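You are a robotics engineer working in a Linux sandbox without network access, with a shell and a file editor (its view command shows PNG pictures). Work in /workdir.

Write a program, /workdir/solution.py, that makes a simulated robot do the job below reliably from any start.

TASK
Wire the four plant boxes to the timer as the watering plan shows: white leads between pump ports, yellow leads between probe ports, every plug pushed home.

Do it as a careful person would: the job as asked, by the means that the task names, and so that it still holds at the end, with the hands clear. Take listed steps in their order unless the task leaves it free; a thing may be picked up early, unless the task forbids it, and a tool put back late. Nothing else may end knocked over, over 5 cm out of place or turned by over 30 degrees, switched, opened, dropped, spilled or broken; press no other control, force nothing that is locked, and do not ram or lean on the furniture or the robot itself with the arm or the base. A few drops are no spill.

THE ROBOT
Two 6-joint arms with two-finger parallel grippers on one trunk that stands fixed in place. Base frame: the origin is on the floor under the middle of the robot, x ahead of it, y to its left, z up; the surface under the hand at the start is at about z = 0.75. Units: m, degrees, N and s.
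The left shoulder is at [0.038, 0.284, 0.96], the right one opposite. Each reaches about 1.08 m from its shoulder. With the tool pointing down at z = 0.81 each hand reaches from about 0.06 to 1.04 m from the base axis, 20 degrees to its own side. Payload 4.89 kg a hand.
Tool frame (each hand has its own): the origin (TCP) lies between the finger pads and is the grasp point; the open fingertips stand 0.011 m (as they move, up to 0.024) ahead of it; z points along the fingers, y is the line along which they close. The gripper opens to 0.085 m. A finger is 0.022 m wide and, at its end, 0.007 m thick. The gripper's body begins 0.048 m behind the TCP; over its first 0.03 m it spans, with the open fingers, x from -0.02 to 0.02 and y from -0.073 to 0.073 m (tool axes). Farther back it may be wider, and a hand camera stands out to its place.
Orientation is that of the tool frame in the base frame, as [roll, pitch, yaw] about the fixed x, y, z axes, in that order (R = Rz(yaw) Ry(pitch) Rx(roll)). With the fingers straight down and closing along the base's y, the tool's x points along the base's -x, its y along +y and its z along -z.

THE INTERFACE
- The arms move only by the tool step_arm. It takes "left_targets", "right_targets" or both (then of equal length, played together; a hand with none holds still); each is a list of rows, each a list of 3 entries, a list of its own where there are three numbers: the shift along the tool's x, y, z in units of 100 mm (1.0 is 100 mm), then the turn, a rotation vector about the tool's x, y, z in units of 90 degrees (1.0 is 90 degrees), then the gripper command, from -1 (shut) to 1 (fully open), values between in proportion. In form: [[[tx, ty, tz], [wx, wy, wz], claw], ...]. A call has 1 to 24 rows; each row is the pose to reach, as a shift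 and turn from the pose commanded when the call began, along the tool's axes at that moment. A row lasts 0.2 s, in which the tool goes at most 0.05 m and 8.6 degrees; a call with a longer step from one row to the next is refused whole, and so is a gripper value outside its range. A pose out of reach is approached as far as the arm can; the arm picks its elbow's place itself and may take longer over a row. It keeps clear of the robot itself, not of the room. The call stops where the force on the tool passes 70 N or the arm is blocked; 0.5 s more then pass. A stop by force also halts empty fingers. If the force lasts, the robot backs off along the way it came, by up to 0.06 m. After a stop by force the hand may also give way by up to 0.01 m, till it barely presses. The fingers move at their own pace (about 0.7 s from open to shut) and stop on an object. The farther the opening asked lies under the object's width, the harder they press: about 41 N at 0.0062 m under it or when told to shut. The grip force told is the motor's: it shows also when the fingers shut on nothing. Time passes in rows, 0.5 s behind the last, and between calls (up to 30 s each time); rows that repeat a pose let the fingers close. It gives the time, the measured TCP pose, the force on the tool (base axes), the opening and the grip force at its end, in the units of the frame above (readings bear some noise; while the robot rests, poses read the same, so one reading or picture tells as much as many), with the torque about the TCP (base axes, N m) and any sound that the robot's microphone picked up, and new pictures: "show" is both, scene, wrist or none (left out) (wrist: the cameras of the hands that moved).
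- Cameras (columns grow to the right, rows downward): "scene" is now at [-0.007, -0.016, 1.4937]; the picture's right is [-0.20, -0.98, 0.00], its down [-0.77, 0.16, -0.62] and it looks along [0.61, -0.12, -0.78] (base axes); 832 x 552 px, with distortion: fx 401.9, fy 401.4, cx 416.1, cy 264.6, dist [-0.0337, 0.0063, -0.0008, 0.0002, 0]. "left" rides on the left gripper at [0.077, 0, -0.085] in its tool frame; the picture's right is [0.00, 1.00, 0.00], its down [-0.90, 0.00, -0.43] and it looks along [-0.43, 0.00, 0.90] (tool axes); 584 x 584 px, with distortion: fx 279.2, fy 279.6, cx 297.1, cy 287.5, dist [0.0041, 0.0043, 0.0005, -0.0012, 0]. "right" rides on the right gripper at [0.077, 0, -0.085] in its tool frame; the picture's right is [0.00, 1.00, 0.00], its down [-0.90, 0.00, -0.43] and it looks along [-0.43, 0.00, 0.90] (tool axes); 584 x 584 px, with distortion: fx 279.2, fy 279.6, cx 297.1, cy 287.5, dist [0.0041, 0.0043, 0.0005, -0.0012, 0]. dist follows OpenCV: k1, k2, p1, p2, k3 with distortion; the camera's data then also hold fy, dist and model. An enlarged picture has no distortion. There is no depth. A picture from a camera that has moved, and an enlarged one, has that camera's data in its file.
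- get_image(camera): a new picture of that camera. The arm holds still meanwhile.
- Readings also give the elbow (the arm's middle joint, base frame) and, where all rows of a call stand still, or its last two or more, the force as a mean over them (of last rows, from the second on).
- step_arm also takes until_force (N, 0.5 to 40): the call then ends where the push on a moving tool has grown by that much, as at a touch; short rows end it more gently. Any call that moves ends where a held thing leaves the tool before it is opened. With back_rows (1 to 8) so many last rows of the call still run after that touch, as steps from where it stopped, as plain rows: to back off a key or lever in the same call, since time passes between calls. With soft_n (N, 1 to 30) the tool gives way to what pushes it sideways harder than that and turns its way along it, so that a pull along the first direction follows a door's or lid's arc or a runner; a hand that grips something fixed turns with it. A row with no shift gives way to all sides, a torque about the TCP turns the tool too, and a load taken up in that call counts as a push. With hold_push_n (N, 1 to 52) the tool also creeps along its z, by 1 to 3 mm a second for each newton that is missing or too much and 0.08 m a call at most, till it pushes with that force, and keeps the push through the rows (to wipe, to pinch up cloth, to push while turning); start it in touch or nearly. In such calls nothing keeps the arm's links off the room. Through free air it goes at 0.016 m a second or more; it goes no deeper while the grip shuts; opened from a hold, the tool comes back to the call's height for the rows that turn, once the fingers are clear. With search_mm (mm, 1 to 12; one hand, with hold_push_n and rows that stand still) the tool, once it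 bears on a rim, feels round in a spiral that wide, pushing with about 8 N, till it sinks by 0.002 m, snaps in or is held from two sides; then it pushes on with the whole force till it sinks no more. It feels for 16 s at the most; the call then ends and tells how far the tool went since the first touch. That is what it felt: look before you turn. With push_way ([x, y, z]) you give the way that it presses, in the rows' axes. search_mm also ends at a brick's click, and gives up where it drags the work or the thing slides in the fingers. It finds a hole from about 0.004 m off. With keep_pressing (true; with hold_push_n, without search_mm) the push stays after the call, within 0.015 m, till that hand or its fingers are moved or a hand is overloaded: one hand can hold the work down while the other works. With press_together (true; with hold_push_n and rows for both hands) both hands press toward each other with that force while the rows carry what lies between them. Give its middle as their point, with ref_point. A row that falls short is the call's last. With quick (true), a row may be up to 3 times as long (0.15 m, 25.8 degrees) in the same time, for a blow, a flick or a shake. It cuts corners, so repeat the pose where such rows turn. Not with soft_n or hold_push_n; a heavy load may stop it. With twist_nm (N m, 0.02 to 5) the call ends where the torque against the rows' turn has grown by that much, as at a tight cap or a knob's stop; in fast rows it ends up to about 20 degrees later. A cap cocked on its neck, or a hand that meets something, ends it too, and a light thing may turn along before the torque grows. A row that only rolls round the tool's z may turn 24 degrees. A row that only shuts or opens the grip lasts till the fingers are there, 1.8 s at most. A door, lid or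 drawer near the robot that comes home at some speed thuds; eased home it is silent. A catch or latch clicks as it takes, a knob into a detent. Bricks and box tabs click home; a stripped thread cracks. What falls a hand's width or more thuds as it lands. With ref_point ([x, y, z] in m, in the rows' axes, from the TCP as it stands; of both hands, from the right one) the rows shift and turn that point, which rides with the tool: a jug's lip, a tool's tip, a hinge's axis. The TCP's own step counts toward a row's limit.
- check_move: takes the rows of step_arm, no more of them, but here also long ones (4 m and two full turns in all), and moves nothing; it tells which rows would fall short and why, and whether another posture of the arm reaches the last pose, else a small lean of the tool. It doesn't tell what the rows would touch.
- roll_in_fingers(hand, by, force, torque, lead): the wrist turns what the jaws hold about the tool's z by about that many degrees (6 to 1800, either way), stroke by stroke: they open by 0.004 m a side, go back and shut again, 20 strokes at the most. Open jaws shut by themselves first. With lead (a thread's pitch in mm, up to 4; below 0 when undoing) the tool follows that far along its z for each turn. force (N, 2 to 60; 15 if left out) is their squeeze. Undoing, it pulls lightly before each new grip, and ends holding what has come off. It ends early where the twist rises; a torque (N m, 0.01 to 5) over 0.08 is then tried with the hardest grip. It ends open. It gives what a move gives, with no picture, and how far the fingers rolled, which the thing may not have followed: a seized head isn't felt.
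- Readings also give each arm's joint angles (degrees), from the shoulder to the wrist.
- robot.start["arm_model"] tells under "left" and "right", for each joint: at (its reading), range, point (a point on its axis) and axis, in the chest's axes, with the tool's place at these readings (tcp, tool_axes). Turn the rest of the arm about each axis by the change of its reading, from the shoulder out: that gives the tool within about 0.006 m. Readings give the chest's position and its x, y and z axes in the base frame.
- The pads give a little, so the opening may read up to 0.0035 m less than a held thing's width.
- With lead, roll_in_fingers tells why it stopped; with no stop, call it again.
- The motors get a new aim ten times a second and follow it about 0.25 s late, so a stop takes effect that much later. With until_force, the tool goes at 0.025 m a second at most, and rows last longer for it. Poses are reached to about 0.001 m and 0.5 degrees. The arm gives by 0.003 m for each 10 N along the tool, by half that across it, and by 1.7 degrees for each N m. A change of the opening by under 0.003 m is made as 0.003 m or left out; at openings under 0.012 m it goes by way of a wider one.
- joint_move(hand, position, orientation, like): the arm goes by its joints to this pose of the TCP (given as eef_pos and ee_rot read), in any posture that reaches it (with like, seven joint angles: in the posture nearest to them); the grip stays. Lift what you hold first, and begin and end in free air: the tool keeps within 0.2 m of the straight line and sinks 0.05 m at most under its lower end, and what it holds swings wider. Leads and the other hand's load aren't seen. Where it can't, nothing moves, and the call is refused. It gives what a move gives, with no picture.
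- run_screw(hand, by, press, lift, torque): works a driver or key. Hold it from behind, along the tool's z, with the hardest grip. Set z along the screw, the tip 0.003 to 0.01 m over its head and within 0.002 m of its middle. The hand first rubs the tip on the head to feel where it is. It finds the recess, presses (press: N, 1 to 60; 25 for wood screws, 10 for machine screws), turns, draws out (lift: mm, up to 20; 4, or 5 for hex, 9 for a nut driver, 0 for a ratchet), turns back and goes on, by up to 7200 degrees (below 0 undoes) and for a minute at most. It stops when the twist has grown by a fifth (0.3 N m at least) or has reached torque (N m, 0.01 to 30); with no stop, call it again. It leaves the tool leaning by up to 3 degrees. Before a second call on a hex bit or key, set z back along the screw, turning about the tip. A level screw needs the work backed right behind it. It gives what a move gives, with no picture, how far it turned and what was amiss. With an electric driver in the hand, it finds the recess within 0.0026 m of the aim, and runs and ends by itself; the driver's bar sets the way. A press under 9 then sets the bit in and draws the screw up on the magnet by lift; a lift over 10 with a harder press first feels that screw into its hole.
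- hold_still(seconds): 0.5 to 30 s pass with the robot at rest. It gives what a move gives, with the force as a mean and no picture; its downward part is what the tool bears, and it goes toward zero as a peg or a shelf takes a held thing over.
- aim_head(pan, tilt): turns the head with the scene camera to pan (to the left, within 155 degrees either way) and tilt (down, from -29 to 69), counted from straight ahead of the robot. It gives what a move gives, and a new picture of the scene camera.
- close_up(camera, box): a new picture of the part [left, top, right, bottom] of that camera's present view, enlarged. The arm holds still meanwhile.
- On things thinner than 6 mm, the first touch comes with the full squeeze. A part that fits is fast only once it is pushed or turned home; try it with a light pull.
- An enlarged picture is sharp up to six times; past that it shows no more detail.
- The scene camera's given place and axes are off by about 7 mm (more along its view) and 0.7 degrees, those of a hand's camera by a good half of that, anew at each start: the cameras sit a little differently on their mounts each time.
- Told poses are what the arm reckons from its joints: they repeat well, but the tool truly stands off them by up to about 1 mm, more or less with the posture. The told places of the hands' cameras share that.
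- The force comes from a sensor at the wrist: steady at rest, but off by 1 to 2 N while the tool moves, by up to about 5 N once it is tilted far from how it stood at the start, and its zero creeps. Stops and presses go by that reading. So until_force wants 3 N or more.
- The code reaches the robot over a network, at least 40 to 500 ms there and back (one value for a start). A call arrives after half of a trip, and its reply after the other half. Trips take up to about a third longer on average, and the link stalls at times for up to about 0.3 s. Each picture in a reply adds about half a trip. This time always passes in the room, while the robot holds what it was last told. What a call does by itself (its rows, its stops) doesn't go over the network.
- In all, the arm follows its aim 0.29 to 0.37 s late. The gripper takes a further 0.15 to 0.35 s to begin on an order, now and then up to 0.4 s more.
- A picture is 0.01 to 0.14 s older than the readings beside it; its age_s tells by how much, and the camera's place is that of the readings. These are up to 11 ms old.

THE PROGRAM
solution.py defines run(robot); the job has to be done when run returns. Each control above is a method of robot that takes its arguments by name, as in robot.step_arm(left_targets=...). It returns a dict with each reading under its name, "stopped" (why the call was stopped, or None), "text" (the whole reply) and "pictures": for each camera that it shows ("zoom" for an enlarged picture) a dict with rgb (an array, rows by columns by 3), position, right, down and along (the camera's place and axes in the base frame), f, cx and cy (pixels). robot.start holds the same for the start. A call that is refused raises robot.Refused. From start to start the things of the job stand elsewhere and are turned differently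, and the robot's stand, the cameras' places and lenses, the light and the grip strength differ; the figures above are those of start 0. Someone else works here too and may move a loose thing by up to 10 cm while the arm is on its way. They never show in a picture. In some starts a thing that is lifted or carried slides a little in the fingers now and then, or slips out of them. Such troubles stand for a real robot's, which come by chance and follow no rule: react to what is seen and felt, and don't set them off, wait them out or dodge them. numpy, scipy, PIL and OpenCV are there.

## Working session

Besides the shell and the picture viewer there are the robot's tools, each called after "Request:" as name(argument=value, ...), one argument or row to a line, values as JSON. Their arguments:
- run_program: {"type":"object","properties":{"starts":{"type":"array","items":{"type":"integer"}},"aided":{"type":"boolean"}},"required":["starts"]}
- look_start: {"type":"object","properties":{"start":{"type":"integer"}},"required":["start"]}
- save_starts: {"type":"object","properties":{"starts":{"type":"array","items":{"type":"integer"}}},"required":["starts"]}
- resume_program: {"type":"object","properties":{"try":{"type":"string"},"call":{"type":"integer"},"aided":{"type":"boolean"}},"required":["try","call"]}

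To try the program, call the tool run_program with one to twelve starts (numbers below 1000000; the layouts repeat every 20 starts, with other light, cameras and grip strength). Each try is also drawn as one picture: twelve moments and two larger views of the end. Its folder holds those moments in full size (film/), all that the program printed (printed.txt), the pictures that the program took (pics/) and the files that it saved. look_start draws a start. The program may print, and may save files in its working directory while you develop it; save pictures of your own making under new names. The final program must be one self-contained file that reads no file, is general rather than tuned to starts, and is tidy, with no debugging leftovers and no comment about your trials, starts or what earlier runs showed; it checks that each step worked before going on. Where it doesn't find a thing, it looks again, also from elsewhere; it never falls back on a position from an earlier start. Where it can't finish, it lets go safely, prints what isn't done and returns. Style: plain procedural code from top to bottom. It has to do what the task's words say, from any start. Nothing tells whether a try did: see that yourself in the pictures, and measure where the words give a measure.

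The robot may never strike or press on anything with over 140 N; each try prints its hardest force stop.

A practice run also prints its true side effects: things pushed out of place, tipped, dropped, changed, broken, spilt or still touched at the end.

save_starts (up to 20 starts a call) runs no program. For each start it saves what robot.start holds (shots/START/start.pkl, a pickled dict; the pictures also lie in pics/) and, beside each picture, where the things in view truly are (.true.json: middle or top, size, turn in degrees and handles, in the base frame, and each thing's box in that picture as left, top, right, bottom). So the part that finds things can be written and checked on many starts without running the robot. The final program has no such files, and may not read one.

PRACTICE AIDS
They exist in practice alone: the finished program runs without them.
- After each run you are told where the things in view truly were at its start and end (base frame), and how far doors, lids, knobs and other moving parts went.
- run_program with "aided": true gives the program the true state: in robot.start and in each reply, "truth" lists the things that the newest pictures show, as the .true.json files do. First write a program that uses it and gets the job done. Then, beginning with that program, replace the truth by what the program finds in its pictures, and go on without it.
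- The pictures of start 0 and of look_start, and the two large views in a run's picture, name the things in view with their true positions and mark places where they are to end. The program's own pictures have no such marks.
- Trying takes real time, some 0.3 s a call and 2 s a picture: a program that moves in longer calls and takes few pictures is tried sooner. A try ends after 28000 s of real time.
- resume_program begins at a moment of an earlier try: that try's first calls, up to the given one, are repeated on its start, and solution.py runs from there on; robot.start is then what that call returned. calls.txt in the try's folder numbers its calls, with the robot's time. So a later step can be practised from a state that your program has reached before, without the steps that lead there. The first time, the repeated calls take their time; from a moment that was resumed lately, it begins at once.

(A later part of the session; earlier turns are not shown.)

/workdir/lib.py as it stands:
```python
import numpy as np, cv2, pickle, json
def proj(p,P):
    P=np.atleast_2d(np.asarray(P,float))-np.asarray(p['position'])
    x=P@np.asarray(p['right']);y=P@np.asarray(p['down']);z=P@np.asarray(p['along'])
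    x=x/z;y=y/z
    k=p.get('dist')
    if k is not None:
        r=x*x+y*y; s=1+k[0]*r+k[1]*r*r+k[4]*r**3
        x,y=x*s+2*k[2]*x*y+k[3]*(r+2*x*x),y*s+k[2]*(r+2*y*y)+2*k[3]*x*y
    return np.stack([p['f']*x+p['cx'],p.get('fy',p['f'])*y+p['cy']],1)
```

View /workdir/v/a.png

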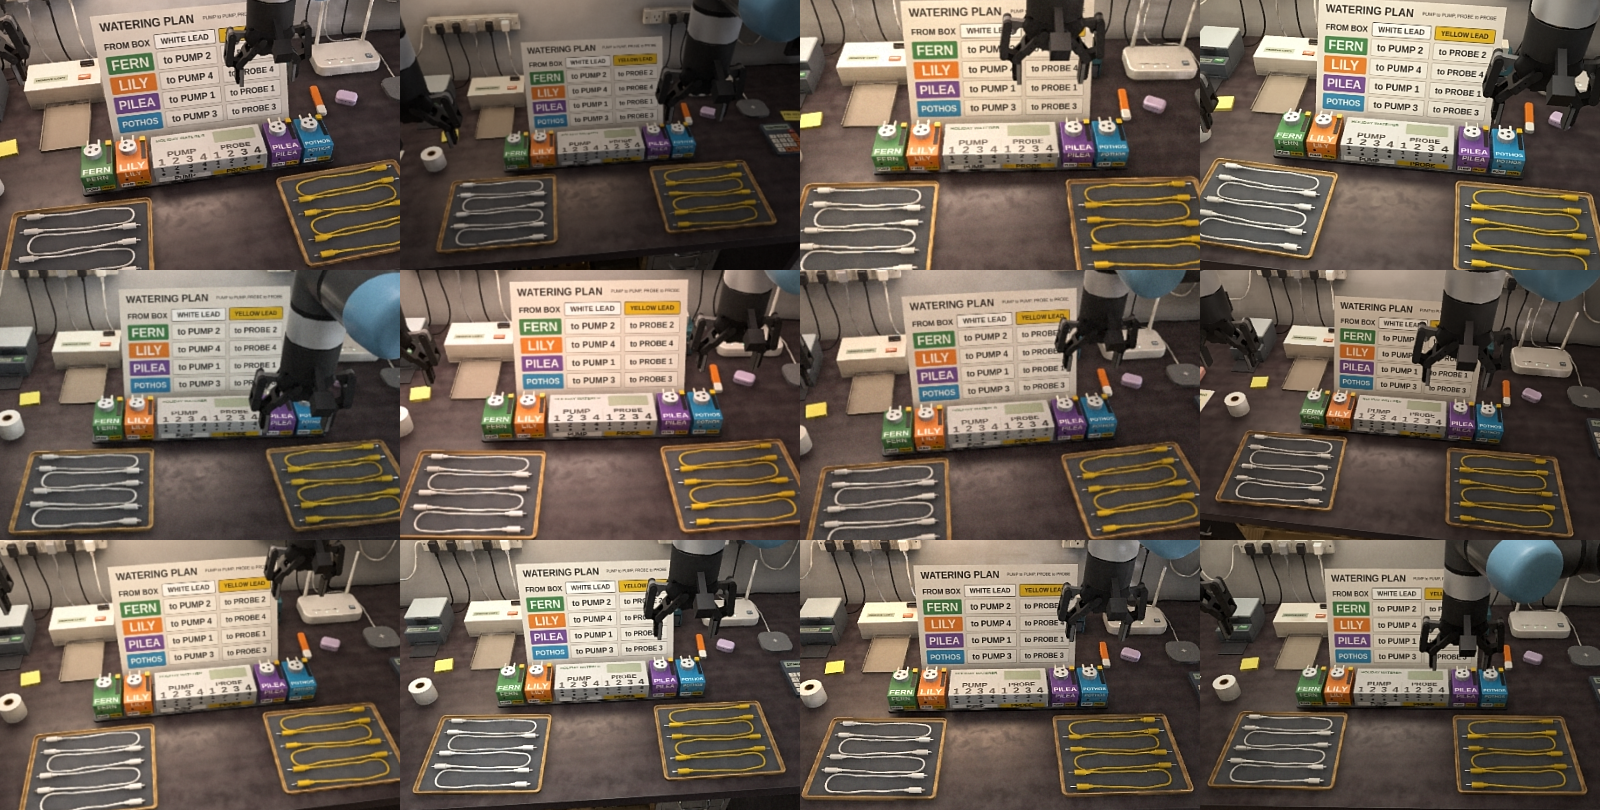

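```bash
cd /workdir; cat > base.py <<'E'
import numpy as np, cv2, pickle, json, time
from scipy.spatial.transform import Rotation as Rot
S={}
def pose(r,h):
    return np.array(r[h+'_eef_pos'],float), Rot.from_euler('xyz',r[h+'_ee_rot'],degrees=True).as_matrix()
DOWN=np.diag([-1.,1,-1])
def ori(yaw=0,pitch=0,roll=0):
    # pitch>0: fingers point forward
    return Rot.from_euler('z',yaw,degrees=True).as_matrix()@Rot.from_euler('x',roll,degrees=True).as_matrix()@Rot.from_euler('y',-pitch,degrees=True).as_matrix()@DOWN
def claw(gap): return float(np.clip(gap/0.085*2-1,-1,1))
def go(robot,h,p,R,gap,step=0.045,turn=8,**kw):
    for it in range(6):
        p0,R0=pose(S['r'],h)
        d=R0.T@(np.array(p)-p0); w=Rot.from_matrix(R0.T@R).as_rotvec(degrees=True)
        n=max(1,int(np.ceil(max(np.linalg.norm(d)/step,np.linalg.norm(w)/turn))))
        rows=[[(d*k/n*10).tolist(),(w*k/n/90).tolist(),claw(gap)] for k in range(1,min(n,24)+1)]
        S['r']=robot.step_arm(**{h+'_targets':rows},**kw)
        if n<=24 or S['r']['stopped']: break
    r=S['r']
    print(h,r['time'],r[h+'_eef_pos'],r[h+'_ee_rot'],r[h+'_ft_force'],r[h+'_finger_gap'],r['stopped'])
    return r
E
cat base.py > solution.py; cat >> solution.py <<'E'
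def run(robot):
    S['r']=robot.start
    t=time.time()
    r=robot.close_up(camera='scene',box=[280,150,420,260]); print(r['text']); print(r.get('truth'))
    r=robot.close_up(camera='scene',box=[400,150,540,250]); print(r.get('truth'))
    r=go(robot,'left',[0.62,0.03,0.85],ori(0,30),0.085,show='wrist'); print(r['text']); print(r.get('truth'))
    r=robot.close_up(camera='left',box=[150,150,450,450]); print(r.get('truth'))
    r=go(robot,'left',[0.62,-0.12,0.83],ori(0,45),0.085,show='wrist'); print(r.get('truth'))
    r=robot.close_up(camera='left',box=[150,150,450,450]); print(r.get('truth'))
    r=go(robot,'left',[0.47,0.05,0.83],ori(-90,0),0.085,show='wrist')
    r=robot.close_up(camera='left',box=[150,150,450,450]); 
    r=go(robot,'left',[0.5,0.25,0.95],ori(0,0),0.085)
    r=go(robot,'right',[0.62,-0.3,0.85],ori(0,30),0.085,show='wrist'); print(r.get('truth'))
    r=robot.close_up(camera='right',box=[150,150,450,450]); print(r.get('truth'))
    r=go(robot,'right',[0.445,-0.32,0.83],ori(90,0),0.085,show='both')
    r=robot.close_up(camera='right',box=[150,150,450,450]); 
    print(time.time()-t)
E
```

```text
(no output)
```

Request:
run_program(
  starts=[0],
  aided=true,
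)

```text
start 0: the program ran to its end; ended at 18 s after 13 calls; force stops 0; side effects: none; picture: runs/002_start0/film.png
truly, at the start (base frame, m): white pump lead middle [0.444, 0.157, 0.758]; white pump plug middle [0.425, 0.041, 0.761], turned 180.0 degrees; white pump plug middle [0.463, 0.041, 0.761], turned 180.0 degrees; white pump lead middle [0.496, 0.122, 0.758]; white pump plug middle [0.477, 0.239, 0.761], turned 0.0 degrees; white pump plug middle [0.515, 0.239, 0.761], turned 0.0 degrees; white pump lead middle [0.548, 0.157, 0.758]; white pump plug middle [0.529, 0.041, 0.761], turned 180.0 degrees; white pump plug middle [0.567, 0.041, 0.761], turned 180.0 degrees; white pump lead middle [0.6, 0.122, 0.758]; white pump plug middle [0.581, 0.238, 0.761], turned 0.0 degrees; white pump plug middle [0.619, 0.238, 0.761], turned 0.0 degrees; yellow probe lead middle [0.444, -0.438, 0.758]; yellow probe plug middle [0.425, -0.319, 0.761], turned 0.0 degrees; yellow probe plug middle [0.463, -0.319, 0.761], turned 0.0 degrees; yellow probe lead middle [0.496, -0.403, 0.758]
truly, at the end (base frame, m): white pump lead middle [0.444, 0.157, 0.758]; white pump plug middle [0.425, 0.041, 0.761], turned 180.0 degrees; white pump plug middle [0.463, 0.041, 0.761], turned 180.0 degrees; white pump lead middle [0.496, 0.122, 0.758]; white pump plug middle [0.477, 0.239, 0.761], turned 0.0 degrees; white pump plug middle [0.515, 0.239, 0.761], turned 0.0 degrees; white pump lead middle [0.548, 0.157, 0.758]; white pump plug middle [0.529, 0.041, 0.761], turned 180.0 degrees; white pump plug middle [0.567, 0.041, 0.761], turned 180.0 degrees; white pump lead middle [0.6, 0.122, 0.758]; white pump plug middle [0.581, 0.238, 0.761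], turned 0.0 degrees; white pump plug middle [0.619, 0.238, 0.761], turned 0.0 degrees; yellow probe lead middle [0.444, -0.438, 0.758]; yellow probe plug middle [0.425, -0.319, 0.761], turned 0.0 degrees; yellow probe plug middle [0.463, -0.319, 0.761], turned 0.0 degrees; yellow probe lead middle [0.496, -0.403, 0.758]
hite pump plug', 'centre': [0.425, 0.041, 0.761], 'size': [0.012, 0.012, 0.046], 'yaw': 180.0, 'tilt': 90, 'foot_top_z': [0.755, 0.767]}, {'name': 'white pump plug', 'centre': [0.463, 0.041, 0.761], 'size': [0.012, 0.012, 0.046], 'yaw': 180.0, 'tilt': 90, 'foot_top_z': [0.755, 0.767]}, {'name': 'white pump lead', 'centre': [0.496, 0.122, 0.758], 'corners': [[0.484, 0.037, 0.757], [0.508, 0.037, 0.757], [0.515, 0.218, 0.761], [0.477, 0.218, 0.761]], 'top_z': 0.761}, {'name': 'white pump plug', 'centre': [0.477, 0.239, 0.761], 'size': [0.012, 0.012, 0.046], 'yaw': 0.0, 'tilt': 90, 'foot_top_z': [0.755, 0.767]}, {'name': 'white pump plug', 'centre': [0.515, 0.239, 0.761], 'size': [0.012, 0.012, 0.046], 'yaw': 0.0, 'tilt': 90, 'foot_top_z': [0.755, 0.767]}, {'name': 'white pump lead', 'centre': [0.548, 0.157, 0.758], 'corners': [[0.529, 0.062, 0.761], [0.567, 0.062, 0.761], [0.567, 0.235, 0.757], [0.534, 0.237, 0.757]], 'top_z': 0.761}, {'name': 'white pump plug', 'centre': [0.529, 0.041, 0.761], 'size': [0.012, 0.012, 0.046], 'yaw': 180.0, 'tilt': 90, 'foot_top_z': [0.755, 0.767]}, {'name': 'white pump plug', 'centre': [0.567, 0.041, 0.761], 'size': [0.012, 0.012, 0.046], 'yaw': 180.0, 'tilt': 90, 'foot_top_z': [0.755, 0.767]}, {'name': 'white pump lead', 'centre': [0.6, 0.122, 0.758], 'corners': [[0.588, 0.037, 0.757], [0.612, 0.037, 0.757], [0.619, 0.218, 0.761], [0.581, 0.218, 0.761]], 'top_z': 0.761}, {'name': 'white pump plug', 'centre': [0.581, 0.238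, 0.761], 'size': [0.012, 0.012, 0.046], 'yaw': 0.0, 'tilt': 90, 'foot_top_z': [0.755, 0.767]}, {'name': 'white pump plug', 'centre': [0.619, 0.238, 0.761], 'size': [0.012, 0.012, 0.046], 'yaw': 0.0, 'tilt': 90, 'foot_top_z': [0.755, 0.767]}, {'name': 'yellow probe lead', 'centre': [0.444, -0.438, 0.758], 'corners': [[0.43, -0.516, 0.757], [0.464, -0.516, 0.757], [0.463, -0.342, 0.761], [0.425, -0.342, 0.761]], 'top_z': 0.761}, {'name': 'yellow probe plug', 'centre': [0.425, -0.319, 0.761], 'size': [0.012, 0.012, 0.05], 'yaw': 0.0, 'tilt': 90, 'foot_top_z': [0.755, 0.767]}, {'name': 'yellow probe plug', 'centre': [0.463, -0.319, 0.761], 'size': [0.012, 0.012, 0.05], 'yaw': 0.0, 'tilt': 90, 'foot_top_z': [0.755, 0.767]}, {'name': 'yellow probe lead', 'centre': [0.496, -0.403, 0.758], 'corners': [[0.477, -0.498, 0.761], [0.515, -0.498, 0.761], [0.507, -0.32, 0.757], [0.479, -0.32, 0.757]], 'top_z': 0.761}]
right 17.5 [0.4458, -0.3201, 0.8289] [179.9, 0.2, -89.8] [0.9, -0.3, 0.4] 0.0853 None
19.968191623687744
```

```bash
cd /workdir; ls runs/002_start0 runs/002_start0/pics; cut -c1-300 runs/002_start0/printed.txt; cat runs/002_start0/calls.txt | cut -c1-200
cat > mont.py <<'E'
import sys,cv2,numpy as np
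def mont(files,out,cols=3,size=560):
    ims=[]
    for f in files:
        im=cv2.imread(f) if isinstance(f,str) else f
        s=size/max(im.shape[:2]); im=cv2.resize(im,None,fx=s,fy=s,interpolation=cv2.INTER_AREA if s<1 else cv2.INTER_CUBIC)
        if isinstance(f,str): cv2.putText(im,f.split('/')[-1],(3,14),0,0.5,(0,255,0),1)
        ims.append(im)
    H=max(i.shape[0] for i in ims);W=max(i.shape[1] for i in ims)
    rows=(len(ims)+cols-1)//cols
    M=np.zeros((H*rows,W*min(cols,len(ims)),3),np.uint8)
    for k,im in enumerate(ims): M[k//cols*H:k//cols*H+im.shape[0],k%cols*W:k%cols*W+im.shape[1]]=im
    cv2.imwrite(out,M)
if __name__=='__main__': mont(sys.argv[3:],'/workdir/v/a.png',int(sys.argv[1]),int(sys.argv[2]))
E
python3 mont.py 3 600 $(ls runs/002_start0/pics/*zoom*.png | head -6)
```

```text
runs/002_start0:
calls.txt
film
film.png
pics
printed.txt
solution.py

runs/002_start0/pics:
000_left.json
000_left.png
000_right.json
000_right.png
000_scene.json
000_scene.png
001_zoom.json
001_zoom.png
002_zoom.json
002_zoom.png
003_left.json
003_left.png
004_zoom.json
004_zoom.png
005_left.json
005_left.png
006_zoom.json
006_zoom.png
007_left.json
007_left.png
009_zoom.json
009_zoom.png
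011_right.json
011_right.png
013_zoom.json
013_zoom.png
014_right.json
014_right.png
014_scene.json
014_scene.png
015_zoom.json
015_zoom.png
4.96 times; it has an f, cx and cy of its own
[{'name': 'white pump lead', 'centre': [0.444, 0.157, 0.758], 'corners': [[0.425, 0.062, 0.761], [0.463, 0.062, 0.761], [0.463, 0.235, 0.757], [0.43, 0.237, 0.757]], 'top_z': 0.761}, {'name': 'white pump plug', 'centre': [0.425, 0.041, 0.761], 'size': [0.012, 0.012, 0.046], 'yaw': 180.0, 'tilt': 90,
[{'name': 'white pump lead', 'centre': [0.444, 0.157, 0.758], 'corners': [[0.425, 0.062, 0.761], [0.463, 0.062, 0.761], [0.463, 0.235, 0.757], [0.43, 0.237, 0.757]], 'top_z': 0.761}, {'name': 'white pump plug', 'centre': [0.425, 0.041, 0.761], 'size': [0.012, 0.012, 0.046], 'yaw': 180.0, 'tilt': 90,
left 2.8 [0.6204, 0.0303, 0.8504] [-180.0, 29.8, -179.8] [-0.3, -0.6, 1.6] 0.0853 None
time: 2.8
left_eef_pos: [0.6204, 0.0303, 0.8504]
left_ee_rot: [-180.0, 29.8, -179.8]
left_ft_force: [-0.3, -0.6, 1.6]
left_moment: [0.08, 0.1, 0.04]
left_finger_gap: 0.0853
left_gripper_force: 0.1
left_joint angles: [28.4, 33.1, 0.0, 107.1, 166.9, 103.7, 25.3]
left_elbow: [0.2611, 0.3041, 1.3161]
right_eef_pos: [0.5317, -0.2708, 1.0926]
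right_ee_rot: [-180.0, 0.0, 179.9]
right_ft_force: [-0.1, -0.5, -0.2]
right_moment: [0.07, 0.0, 0.0]
right_finger_gap: 0.0853
right_gripper_force: 0.1
right_joint angles: [1.9, -1.6, 0.0, 99.0, 97.4, 90.0, 1.9]
right_elbow: [0.0479, -0.4128, 1.3849]
left joints allow a turn about the tool's z of: [200.0, -150.0]
chest position: [-0.0, -0.0002, 0.9599]
chest axes: [[1.0, -0.0001, 0.0], [0.0001, 1.0, 0.0001], [0.0, -0.0001, 1.0]]
head pan, tilt: [-11.4, 51.5]
[{'name': 'white pump lead', 'centre': [0.444, 0.157, 0.758], 'corners': [[0.425, 0.062, 0.761], [0.463, 0.062, 0.761], [0.463, 0.235, 0.757], [0.43, 0.237, 0.757]], 'top_z': 0.761}, {'name': 'white pump plug', 'centre': [0.425, 0.041, 0.761], 'size': [0.012, 0.012, 0.046], 'yaw': 180.0, 'tilt': 90,
[{'name': 'white pump lead', 'centre': [0.444, 0.157, 0.758], 'corners': [[0.425, 0.062, 0.761], [0.463, 0.062, 0.761], [0.463, 0.235, 0.757], [0.43, 0.237, 0.757]], 'top_z': 0.761}, {'name': 'white pump plug', 'centre': [0.425, 0.041, 0.761], 'size': [0.012, 0.012, 0.046], 'yaw': 180.0, 'tilt': 90,
left 4.7 [0.6189, -0.1199, 0.8292] [-180.0, 45.3, 179.9] [-0.8, -0.7, 1.6] 0.0853 None
[{'name': 'white pump lead', 'centre': [0.444, 0.157, 0.758], 'corners': [[0.425, 0.062, 0.761], [0.463, 0.062, 0.761], [0.463, 0.235, 0.757], [0.43, 0.237, 0.757]], 'top_z': 0.761}, {'name': 'white pump plug', 'centre': [0.425, 0.041, 0.761], 'size': [0.012, 0.012, 0.046], 'yaw': 180.0, 'tilt': 90,
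[{'name': 'white pump lead', 'centre': [0.444, 0.157, 0.758], 'corners': [[0.425, 0.062, 0.761], [0.463, 0.062, 0.761], [0.463, 0.235, 0.757], [0.43, 0.237, 0.757]], 'top_z': 0.761}, {'name': 'white pump plug', 'centre': [0.425, 0.041, 0.761], 'size': [0.012, 0.012, 0.046], 'yaw': 180.0, 'tilt': 90,
left 8.5 [0.4697, 0.0503, 0.8307] [-179.9, 0.1, 90.0] [0.5, 0.0, -0.1] 0.0853 None
left 12.0 [0.5013, 0.2496, 0.9501] [179.9, 0.1, -179.9] [0.0, -0.1, 0.0] 0.0853 None
right 14.0 [0.619, -0.3003, 0.8509] [-179.8, 29.9, -179.9] [0.6, -0.4, 1.2] 0.0853 None
[{'name': 'white pump lead', 'centre': [0.444, 0.157, 0.758], 'corners': [[0.425, 0.062, 0.761], [0.463, 0.062, 0.761], [0.463, 0.235, 0.757], [0.43, 0.237, 0.757]], 'top_z': 0.761}, {'name': 'white pump plug', 'centre': [0.425, 0.041, 0.761], 'size': [0.012, 0.012, 0.046], 'yaw': 180.0, 'tilt': 90,
[{'name': 'white pump lead', 'centre': [0.444, 0.157, 0.758], 'corners': [[0.425, 0.062, 0.761], [0.463, 0.062, 0.761], [0.463, 0.235, 0.757], [0.43, 0.237, 0.757]], 'top_z': 0.761}, {'name': 'white pump plug', 'centre': [0.425, 0.041, 0.761], 'size': [0.012, 0.012, 0.046], 'yaw': 180.0, 'tilt': 90,
right 17.5 [0.4458, -0.3201, 0.8289] [179.9, 0.2, -89.8] [0.9, -0.3, 0.4] 0.0853 None
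19.968191623687744
1 0.2 s close_up
2 0.5 s close_up
3 2.8 s step_arm
4 3.0 s close_up
5 4.7 s step_arm
6 5.0 s close_up
7 8.5 s step_arm
8 8.7 s close_up
9 12.0 s step_arm
10 14.0 s step_arm
11 14.2 s close_up
12 17.5 s step_arm
13 17.9 s close_up
```

View /workdir/v/a.png

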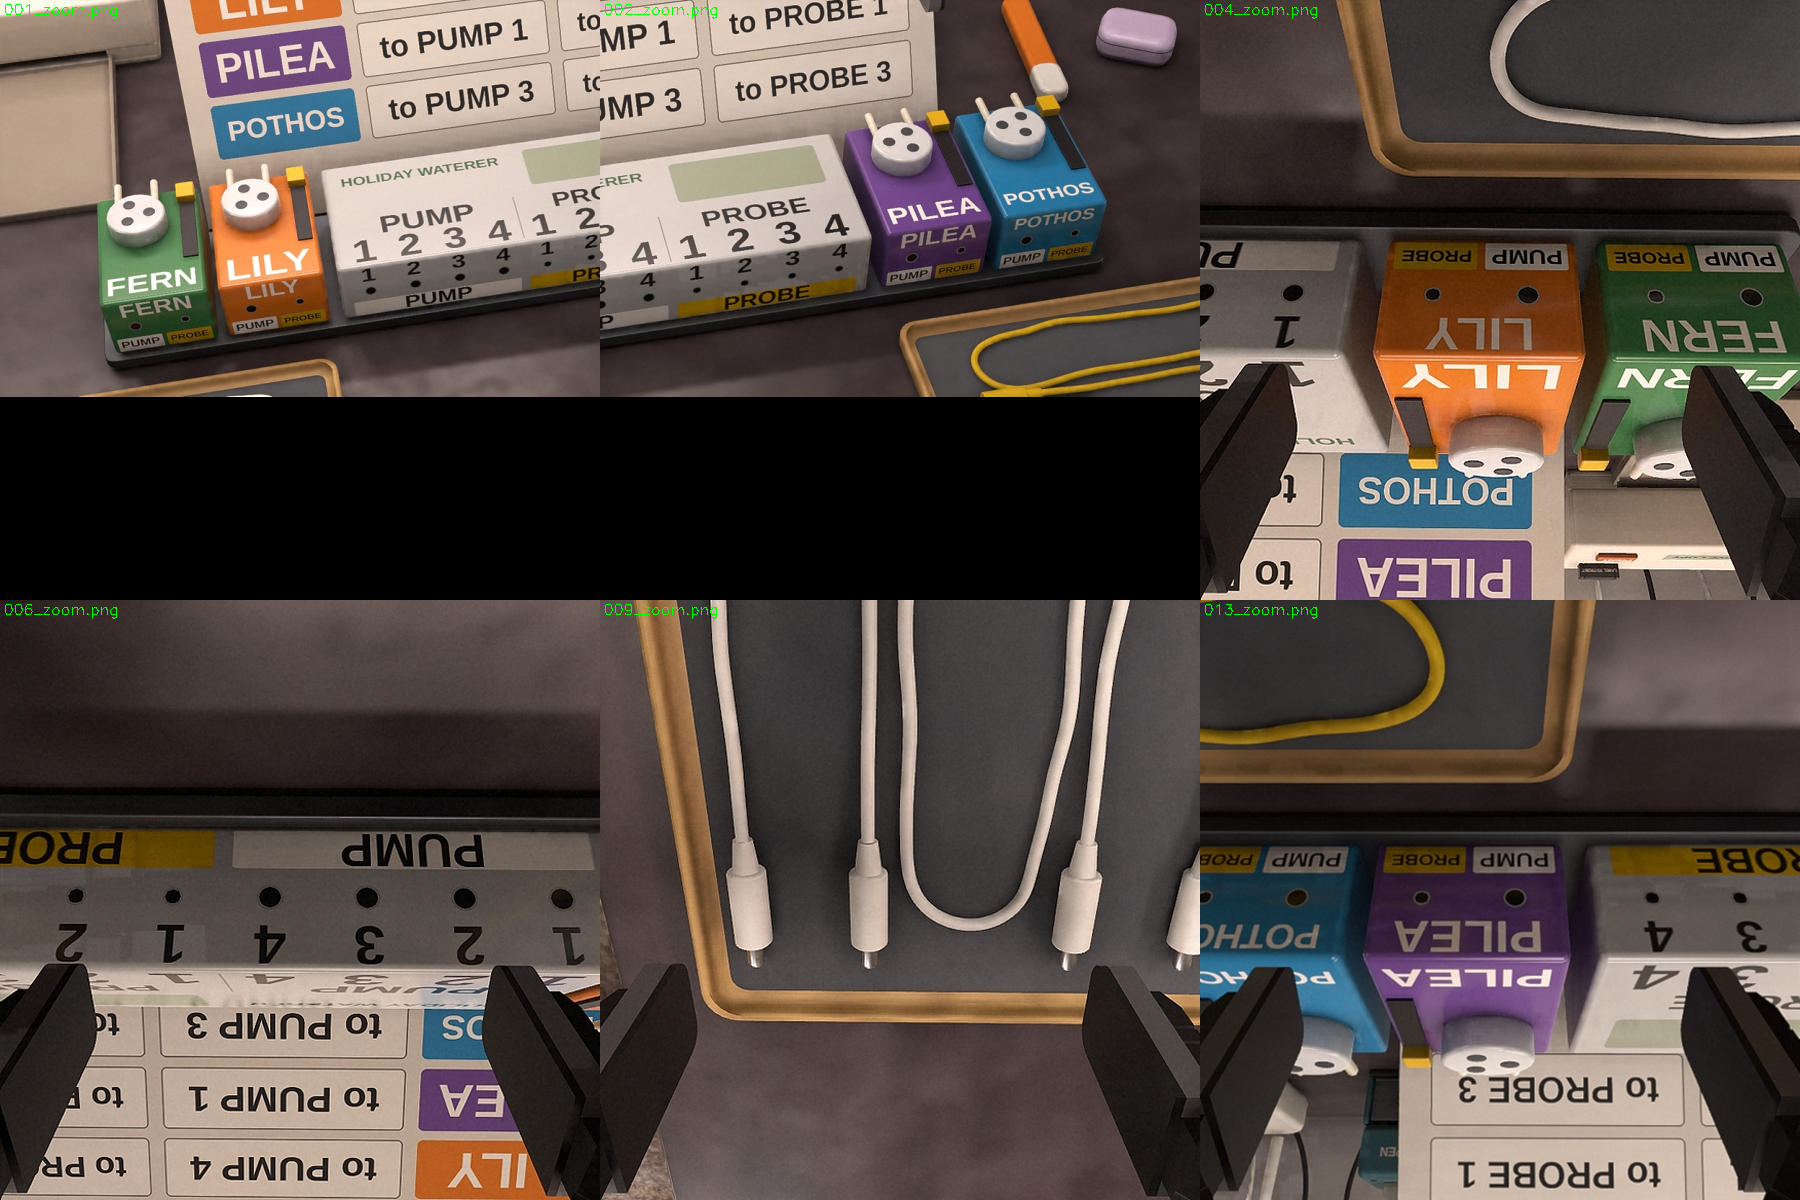

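```bash
cd /workdir; python3 mont.py 2 760 runs/002_start0/pics/015_zoom.png runs/002_start0/pics/014_scene.png runs/002_start0/pics/003_left.png runs/002_start0/pics/005_left.png; cat runs/002_start0/pics/015_zoom.json; python3 -c "
import cv2
for n in ['001','004','015']: print(cv2.imread(f'runs/002_start0/pics/{n}_zoom.png').shape)"
```

```text
{"position": [0.4463, -0.3972, 0.9137], "right": [-1.0, -0.0018, 0.0004], "down": [-0.0015, 0.9017, 0.4325], "along": [-0.0012, 0.4325, -0.9017], "f": 544.2, "cx": 285.7, "cy": 267.9, "age_s": 0.032}(550, 832, 3)
(584, 584, 3)
(584, 584, 3)
```

View /workdir/v/a.png

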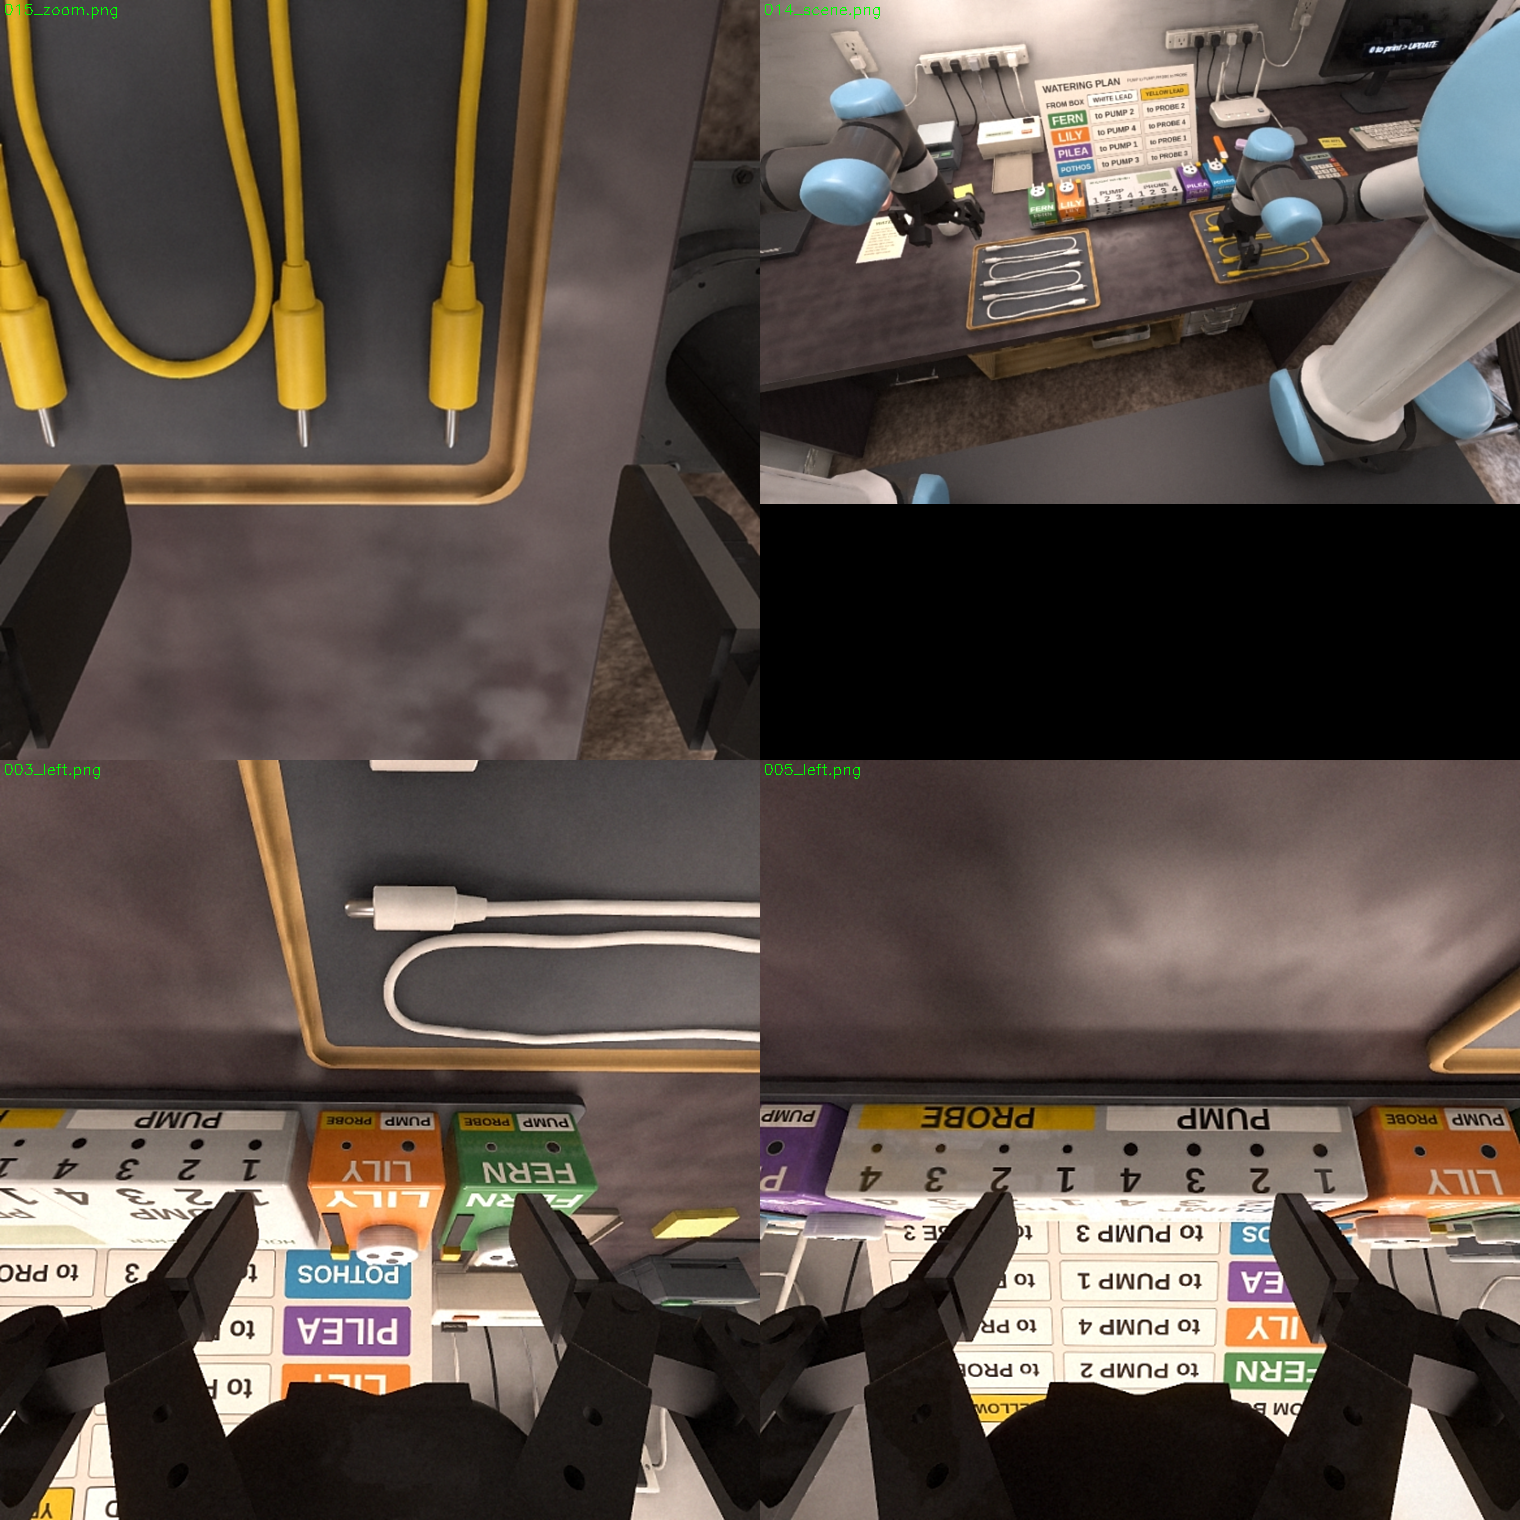

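```bash
cd /workdir; cat >> lib.py <<'E'
def load(f):
    p=json.load(open(f.replace('.png','.json')))
    for k in ('position','right','down','along','dist'):
        if k in p: p[k]=np.array(p[k],float)
    p['rgb']=cv2.imread(f)[:,:,::-1].copy()
    return p
def ray(p,uv):
    uv=np.atleast_2d(np.asarray(uv,float))
    K=np.array([[p['f'],0,p['cx']],[0,p.get('fy',p['f']),p['cy']],[0,0,1]])
    n=cv2.undistortPoints(uv[:,None,:],K,np.asarray(p.get('dist',np.zeros(5)),float))[:,0]
    d=n[:,:1]*p['right']+n[:,1:]*p['down']+p['along']
    return d/np.linalg.norm(d,axis=1,keepdims=True)
def tri(obs):
    A=np.zeros((3,3));b=np.zeros(3)
    for p,uv in obs:
        d=ray(p,uv)[0];M=np.eye(3)-np.outer(d,d);A+=M;b+=M@p['position']
    X=np.linalg.solve(A,b)
    return X,[np.linalg.norm(proj(p,X)[0]-uv) for p,uv in obs]
def onplane(p,uv,axis,val):
    d=ray(p,uv);t=(val-p['position'][axis])/d[:,axis]
    return p['position']+d*t[:,None]
np.set_printoptions(precision=4,suppress=True,linewidth=160)
E
python3 -c "
from lib import *
D='runs/002_start0/pics/'
a=load(D+'003_left.png');b=load(D+'005_left.png');s=584/760
A={'L_pump':(408,386),'L_probe':(346.5,386),'P1':(255,385),'P2':(196.5,384),'P3':(138,384),'P4':(79,383),'R1':(19,383)}
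B={'L_pump':(728,392),'L_probe':(660,391),'P1':(560,391),'P2':(497,390),'P3':(433.5,390),'P4':(370.5,390),'R1':(307.5,389)}
for k in A: print(k,tri([(a,np.array(A[k])*s),(b,np.array(B[k])*s)]))
X=0.712
print(onplane(a,np.array([(553,387),(491,387)])*s,0,X))
print(onplane(b,np.array([(244,389),(180,388),(117,388),(16,388),(370,345),(370,435)])*s,0,X))
c=load(D+'015_zoom.png')
print(onplane(c,np.array([(305,446),(302,402),(299,305),(297,265),(275,360),(326,360)])*s,2,0.761))
print(onplane(c,np.array([(305,465),(305,500),(495,400),(532,400)])*s,2,0.755))
c=load(D+'009_zoom.png');s=584/600
print(onplane(c,np.array([(870-600,968-600),(869-600,948-600),(868-600,873-600),(868-600,841-600)])*s,2,0.761))
c=load(D+'013_zoom.png')
print(onplane(c,np.array([(315,298),(222,298),(96,297)])*s,0,X))
"
```

```text
L_pump (array([0.6693, 0.0407, 0.7842]), [np.float64(1.3685326405029905), np.float64(1.584540651920946)])
L_probe (array([0.6695, 0.0091, 0.7839]), [np.float64(1.0141822896725436), np.float64(1.1425399493350976)])
P1 (array([ 0.6693, -0.038 ,  0.7837]), [np.float64(1.349690194302114), np.float64(1.4753085579395855)])
P2 (array([ 0.6689, -0.0679,  0.7833]), [np.float64(1.3122286078258452), np.float64(1.4122639542508566)])
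P3 (array([ 0.6691, -0.0978,  0.7832]), [np.float64(1.362031804830964), np.float64(1.4333720400692518)])
P4 (array([ 0.6687, -0.1275,  0.7831]), [np.float64(1.7396198096929039), np.float64(1.7695948068928662)])
R1 (array([ 0.6685, -0.1573,  0.7829]), [np.float64(1.3486551627219305), np.float64(1.3238520746061548)])
[[0.712  0.139  0.7564]
 [0.712  0.0984 0.7565]]
[[ 0.712  -0.2052  0.7705]
 [ 0.712  -0.2432  0.7698]
 [ 0.712  -0.2804  0.7697]
 [ 0.712  -0.3392  0.7695]
 [ 0.712  -0.1307  0.7422]
 [ 0.712  -0.1299  0.798 ]]
[[ 0.4631 -0.2963  0.761 ]
 [ 0.4634 -0.3092  0.761 ]
 [ 0.463  -0.3352  0.761 ]
 [ 0.4631 -0.3449  0.761 ]
 [ 0.4694 -0.3209  0.761 ]
 [ 0.4571 -0.3209  0.761 ]]
[[ 0.464  -0.2862  0.755 ]
 [ 0.4645 -0.2746  0.755 ]
 [ 0.4143 -0.3065  0.755 ]
 [ 0.4048 -0.3065  0.755 ]]
[[0.4623 0.0203 0.761 ]
 [0.4621 0.0281 0.761 ]
 [0.4623 0.055  0.761 ]
 [0.4625 0.0655 0.761 ]]
[[ 0.712  -0.2918  0.7586]
 [ 0.712  -0.3316  0.7587]
 [ 0.712  -0.3856  0.7583]]
```

```bash
cd /workdir; cat >> base.py <<'E'
def rel(robot,h,d,gap,n=1,rep=0,**kw):
    p0,R0=pose(S['r'],h); d=R0.T@np.array(d,float)
    rows=[[(d*min(k,n)/n*10).tolist(),[0,0,0],claw(gap)] for k in range(1,n+rep+1)]
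    r=S['r']=robot.step_arm(**{h+'_targets':rows},**kw)
    print('rel',h,r['time'],r[h+'_eef_pos'],r[h+'_ee_rot'],r[h+'_ft_force'],r[h+'_moment'],r[h+'_finger_gap'],r[h+'_gripper_force'],r['stopped'])
    extra=[l for l in r['text'].split('\n') if not l.startswith(('left_','right_','chest','head','time','left joints','right joints'))]
    if extra: print('   ',extra)
    return r
E
cat base.py > solution.py; cat >> solution.py <<'E'
def run(robot):
    S['r']=robot.start
    t=time.time(); h='left'
    go(robot,h,[0.567,0.041,0.82],ori(-90,0),0.02,show='wrist')
    go(robot,h,[0.567,0.041,0.80],ori(-90,0),0.02)
    for d in [(0,0,0),(0.0005,0,0),(0.0005,0,0),(-0.0005,0,0),(-0.0005,0,0),(0,0.0005,0),(0,-0.0005,0),(0,0,0.0005),(0,0,-0.0005),(0,0,0)]:
        print(d); rel(robot,h,d,0.02)
    go(robot,h,[0.567,0.042,0.795],ori(-90,0),0.02)
    robot.close_up(camera='left',box=[200,250,400,450])
    rel(robot,h,(0,0,-0.025),0.02,n=8,until_force=4)
    rel(robot,h,(0,0,0),0.02,n=2)
    robot.close_up(camera='left',box=[200,250,400,450])
    rel(robot,h,(0,0,0),0.0,n=1)
    robot.close_up(camera='left',box=[200,250,400,450])
    r=rel(robot,h,(0,0,0.05),0.0,n=3,show='scene'); print(r['truth'][6:9])
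    robot.close_up(camera='left',box=[200,250,400,450])
    r=go(robot,h,[0.62,-0.038,0.84],ori(0,0),0.0,show='scene');print(r['truth'][6:9])
    r=go(robot,h,[0.635,-0.038,0.805],ori(0,0),0.0,show='both');print(r['truth'][6:9])
    robot.close_up(camera='left',box=[200,250,400,450])
    print(time.time()-t)
E
```

```text
(no output)
```

Request:
run_program(
  starts=[0],
  aided=true,
)

```text
start 0: the program ran to its end; ended at 27 s after 24 calls; force stops 0; side effects: wt pump lead b is still touched; picture: runs/003_start0/film.png
truly, at the start (base frame, m): white pump lead middle [0.444, 0.157, 0.758]; white pump plug middle [0.425, 0.041, 0.761], turned 180.0 degrees; white pump plug middle [0.463, 0.041, 0.761], turned 180.0 degrees; white pump lead middle [0.496, 0.122, 0.758]; white pump plug middle [0.477, 0.239, 0.761], turned 0.0 degrees; white pump plug middle [0.515, 0.239, 0.761], turned 0.0 degrees; white pump lead middle [0.548, 0.157, 0.758]; white pump plug middle [0.529, 0.041, 0.761], turned 180.0 degrees; white pump plug middle [0.567, 0.041, 0.761], turned 180.0 degrees; white pump lead middle [0.6, 0.122, 0.758]; white pump plug middle [0.581, 0.238, 0.761], turned 0.0 degrees; white pump plug middle [0.619, 0.238, 0.761], turned 0.0 degrees; yellow probe lead middle [0.444, -0.438, 0.758]; yellow probe plug middle [0.425, -0.319, 0.761], turned 0.0 degrees; yellow probe plug middle [0.463, -0.319, 0.761], turned 0.0 degrees; yellow probe lead middle [0.496, -0.403, 0.758]
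truly, at the end (base frame, m): white pump lead middle [0.444, 0.157, 0.758]; white pump plug middle [0.425, 0.041, 0.761], turned -180.0 degrees; white pump plug middle [0.463, 0.041, 0.761], turned 180.0 degrees; white pump lead middle [0.496, 0.122, 0.758]; white pump plug middle [0.477, 0.239, 0.761], turned 0.0 degrees; white pump plug middle [0.515, 0.239, 0.761], turned 0.0 degrees; white pump lead middle [0.586, 0.069, 0.766]; white pump plug middle [0.52, 0.022, 0.761], turned -178.0 degrees; white pump plug middle [0.639, -0.037, 0.783], turned -90.0 degrees; white pump lead middle [0.598, 0.123, 0.758]; white pump plug middle [0.581, 0.239, 0.761], turned 0.0 degrees; white pump plug middle [0.619, 0.238, 0.761], turned 0.0 degrees; yellow probe lead middle [0.444, -0.438, 0.758]; yellow probe plug middle [0.425, -0.319, 0.761], turned 0.0 degrees; yellow probe plug middle [0.463, -0.319, 0.761], turned 0.0 degrees; yellow probe lead middle [0.496, -0.403, 0.758]
.02 0.2 None
left 15.2 [0.5675, 0.0419, 0.7948] [-179.9, 0.4, 89.7] [0.3, 1.0, 0.2] 0.02 None
rel left 17.4 [0.5681, 0.0416, 0.7828] [-179.9, 0.4, 89.7] [-0.1, 0.3, 1.3] [-0.02, 0.0, 0.01] 0.02 0.0 stopped in row 6 (left hand): the force on the tool changed by as much as was asked; the commanded pose now lies on the row's line, as far along as the tool got
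    ["stopped in row 6 (left hand): the force on the tool changed by as much as was asked; the commanded pose now lies on the row's line, as far along as the tool got"]
rel left 18.6 [0.5681, 0.0416, 0.7828] [-179.9, 0.4, 89.7] [-0.1, 0.4, 1.0] [-0.04, 0.0, 0.0] 0.02 0.1 None
rel left 20.3 [0.5673, 0.0428, 0.7828] [-179.9, 0.4, 89.7] [0.4, 0.0, 0.4] [-0.01, -0.01, -0.01] 0.0119 41.0 None
rel left 22.0 [0.5672, 0.0421, 0.8323] [-179.9, 0.4, 89.7] [0.2, 0.3, -0.6] [-0.05, 0.02, -0.01] 0.0119 40.4 None
[{'name': 'white pump lead', 'centre': [0.55, 0.155, 0.772], 'corners': [[0.567, 0.061, 0.811], [0.573, 0.227, 0.763], [0.538, 0.232, 0.757], [0.528, 0.062, 0.761]], 'top_z': 0.811}, {'name': 'white pump plug', 'centre': [0.528, 0.041, 0.761], 'size': [0.012, 0.012, 0.046], 'yaw': -180.0, 'tilt': 90, 'foot_top_z': [0.754, 0.768]}, {'name': 'white pump plug', 'centre': [0.567, 0.04, 0.811], 'size': [0.012, 0.012, 0.046], 'yaw': 180.0, 'tilt': 90, 'foot_top_z': [0.805, 0.817]}]
left 25.6 [0.6199, -0.0377, 0.8397] [179.8, 0.0, 179.7] [0.4, 0.4, -0.2] 0.0119 None
[{'name': 'white pump lead', 'centre': [0.579, 0.067, 0.779], 'corners': [[0.602, -0.037, 0.818], [0.632, 0.118, 0.771], [0.548, 0.119, 0.759], [0.52, 0.042, 0.761]], 'top_z': 0.818}, {'name': 'white pump plug', 'centre': [0.522, 0.021, 0.761], 'size': [0.012, 0.012, 0.046], 'yaw': -175.0, 'tilt': 90, 'foot_top_z': [0.753, 0.769]}, {'name': 'white pump plug', 'centre': [0.623, -0.037, 0.818], 'size': [0.012, 0.012, 0.046], 'yaw': -90.0, 'tilt': 90, 'foot_top_z': [0.812, 0.824]}]
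left 26.7 [0.6356, -0.0382, 0.8055] [179.8, 0.0, -179.8] [0.5, 0.3, -0.5] 0.0119 None
[{'name': 'white pump lead', 'centre': [0.586, 0.069, 0.766], 'corners': [[0.618, -0.037, 0.784], [0.635, 0.125, 0.764], [0.55, 0.118, 0.759], [0.519, 0.042, 0.761]], 'top_z': 0.784}, {'name': 'white pump plug', 'centre': [0.52, 0.022, 0.761], 'size': [0.012, 0.012, 0.046], 'yaw': -178.0, 'tilt': 90, 'foot_top_z': [0.754, 0.768]}, {'name': 'white pump plug', 'centre': [0.639, -0.037, 0.784], 'size': [0.012, 0.012, 0.046], 'yaw': -90.0, 'tilt': 90, 'foot_top_z': [0.777, 0.79]}]
49.91002607345581
```

```bash
cd /workdir; D=$(ls -d runs/* | tail -1); cut -c1-700 $D/printed.txt; python3 mont.py 3 600 $(ls $D/pics/*.png | tail -n +4)
```

```text
left 3.2 [0.5673, 0.0412, 0.8201] [-180.0, -0.1, 90.1] [-0.2, 0.2, -0.1] 0.02 None
left 4.3 [0.5662, 0.041, 0.7997] [-179.9, -0.1, 90.2] [0.3, 0.1, 0.1] 0.02 None
(0, 0, 0)
rel left 5.3 [0.5664, 0.0412, 0.8] [180.0, -0.1, 90.2] [0.4, 0.1, 0.4] [-0.02, 0.06, -0.01] 0.02 0.1 None
(0.0005, 0, 0)
rel left 6.3 [0.5674, 0.0407, 0.8001] [180.0, -0.1, 90.2] [0.3, 0.2, 0.2] [-0.02, 0.05, 0.0] 0.02 0.0 None
(0.0005, 0, 0)
rel left 7.3 [0.5674, 0.0407, 0.8002] [180.0, -0.1, 90.2] [0.1, 0.1, 0.4] [-0.02, 0.03, 0.0] 0.02 0.1 None
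(-0.0005, 0, 0)
rel left 8.2 [0.5674, 0.0407, 0.8002] [180.0, -0.1, 90.2] [0.0, 0.3, 0.3] [-0.04, 0.01, -0.01] 0.02 0.1 None
(-0.0005, 0, 0)
rel left 9.2 [0.5674, 0.0407, 0.8002] [180.0, -0.1, 90.2] [0.1, 0.3, 0.3] [-0.05, 0.02, -0.01] 0.02 0.0 None
(0, 0.0005, 0)
rel left 10.2 [0.5664, 0.0407, 0.8] [180.0, -0.1, 90.2] [0.4, 0.1, 0.0] [-0.02, 0.06, 0.0] 0.02 0.0 None
(0, -0.0005, 0)
rel left 11.2 [0.5664, 0.0407, 0.8] [180.0, -0.1, 90.2] [0.1, 0.1, 0.1] [-0.02, 0.01, 0.0] 0.02 0.0 None
(0, 0, 0.0005)
rel left 12.2 [0.5664, 0.0407, 0.8] [180.0, -0.1, 90.2] [0.5, -0.1, 0.1] [0.02, 0.05, -0.01] 0.02 0.0 None
(0, 0, -0.0005)
rel left 13.2 [0.5664, 0.0407, 0.8] [180.0, -0.1, 90.2] [0.5, 0.2, 0.1] [-0.03, 0.07, 0.0] 0.02 0.1 None
(0, 0, 0)
rel left 14.2 [0.5664, 0.0407, 0.8] [180.0, -0.1, 90.2] [0.4, 0.1, 0.1] [-0.02, 0.05, 0.0] 0.02 0.2 None
left 15.2 [0.5675, 0.0419, 0.7948] [-179.9, 0.4, 89.7] [0.3, 1.0, 0.2] 0.02 None
rel left 17.4 [0.5681, 0.0416, 0.7828] [-179.9, 0.4, 89.7] [-0.1, 0.3, 1.3] [-0.02, 0.0, 0.01] 0.02 0.0 stopped in row 6 (left hand): the force on the tool changed by as much as was asked; the commanded pose now lies on the row's line, as far along as the tool got
    ["stopped in row 6 (left hand): the force on the tool changed by as much as was asked; the commanded pose now lies on the row's line, as far along as the tool got"]
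rel left 18.6 [0.5681, 0.0416, 0.7828] [-179.9, 0.4, 89.7] [-0.1, 0.4, 1.0] [-0.04, 0.0, 0.0] 0.02 0.1 None
rel left 20.3 [0.5673, 0.0428, 0.7828] [-179.9, 0.4, 89.7] [0.4, 0.0, 0.4] [-0.01, -0.01, -0.01] 0.0119 41.0 None
rel left 22.0 [0.5672, 0.0421, 0.8323] [-179.9, 0.4, 89.7] [0.2, 0.3, -0.6] [-0.05, 0.02, -0.01] 0.0119 40.4 None
[{'name': 'white pump lead', 'centre': [0.55, 0.155, 0.772], 'corners': [[0.567, 0.061, 0.811], [0.573, 0.227, 0.763], [0.538, 0.232, 0.757], [0.528, 0.062, 0.761]], 'top_z': 0.811}, {'name': 'white pump plug', 'centre': [0.528, 0.041, 0.761], 'size': [0.012, 0.012, 0.046], 'yaw': -180.0, 'tilt': 90, 'foot_top_z': [0.754, 0.768]}, {'name': 'white pump plug', 'centre': [0.567, 0.04, 0.811], 'size': [0.012, 0.012, 0.046], 'yaw': 180.0, 'tilt': 90, 'foot_top_z': [0.805, 0.817]}]
left 25.6 [0.6199, -0.0377, 0.8397] [179.8, 0.0, 179.7] [0.4, 0.4, -0.2] 0.0119 None
[{'name': 'white pump lead', 'centre': [0.579, 0.067, 0.779], 'corners': [[0.602, -0.037, 0.818], [0.632, 0.118, 0.771], [0.548, 0.119, 0.759], [0.52, 0.042, 0.761]], 'top_z': 0.818}, {'name': 'white pump plug', 'centre': [0.522, 0.021, 0.761], 'size': [0.012, 0.012, 0.046], 'yaw': -175.0, 'tilt': 90, 'foot_top_z': [0.753, 0.769]}, {'name': 'white pump plug', 'centre': [0.623, -0.037, 0.818], 'size': [0.012, 0.012, 0.046], 'yaw': -90.0, 'tilt': 90, 'foot_top_z': [0.812, 0.824]}]
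left 26.7 [0.6356, -0.0382, 0.8055] [179.8, 0.0, -179.8] [0.5, 0.3, -0.5] 0.0119 None
[{'name': 'white pump lead', 'centre': [0.586, 0.069, 0.766], 'corners': [[0.618, -0.037, 0.784], [0.635, 0.125, 0.764], [0.55, 0.118, 0.759], [0.519, 0.042, 0.761]], 'top_z': 0.784}, {'name': 'white pump plug', 'centre': [0.52, 0.022, 0.761], 'size': [0.012, 0.012, 0.046], 'yaw': -178.0, 'tilt': 90, 'foot_top_z': [0.754, 0.768]}, {'name': 'white pump plug', 'centre': [0.639, -0.037, 0.784], 'size': [0.012, 0.012, 0.046], 'yaw': -90.0, 'tilt': 90, 'foot_top_z': [0.777, 0.79]}]
49.91002607345581
```

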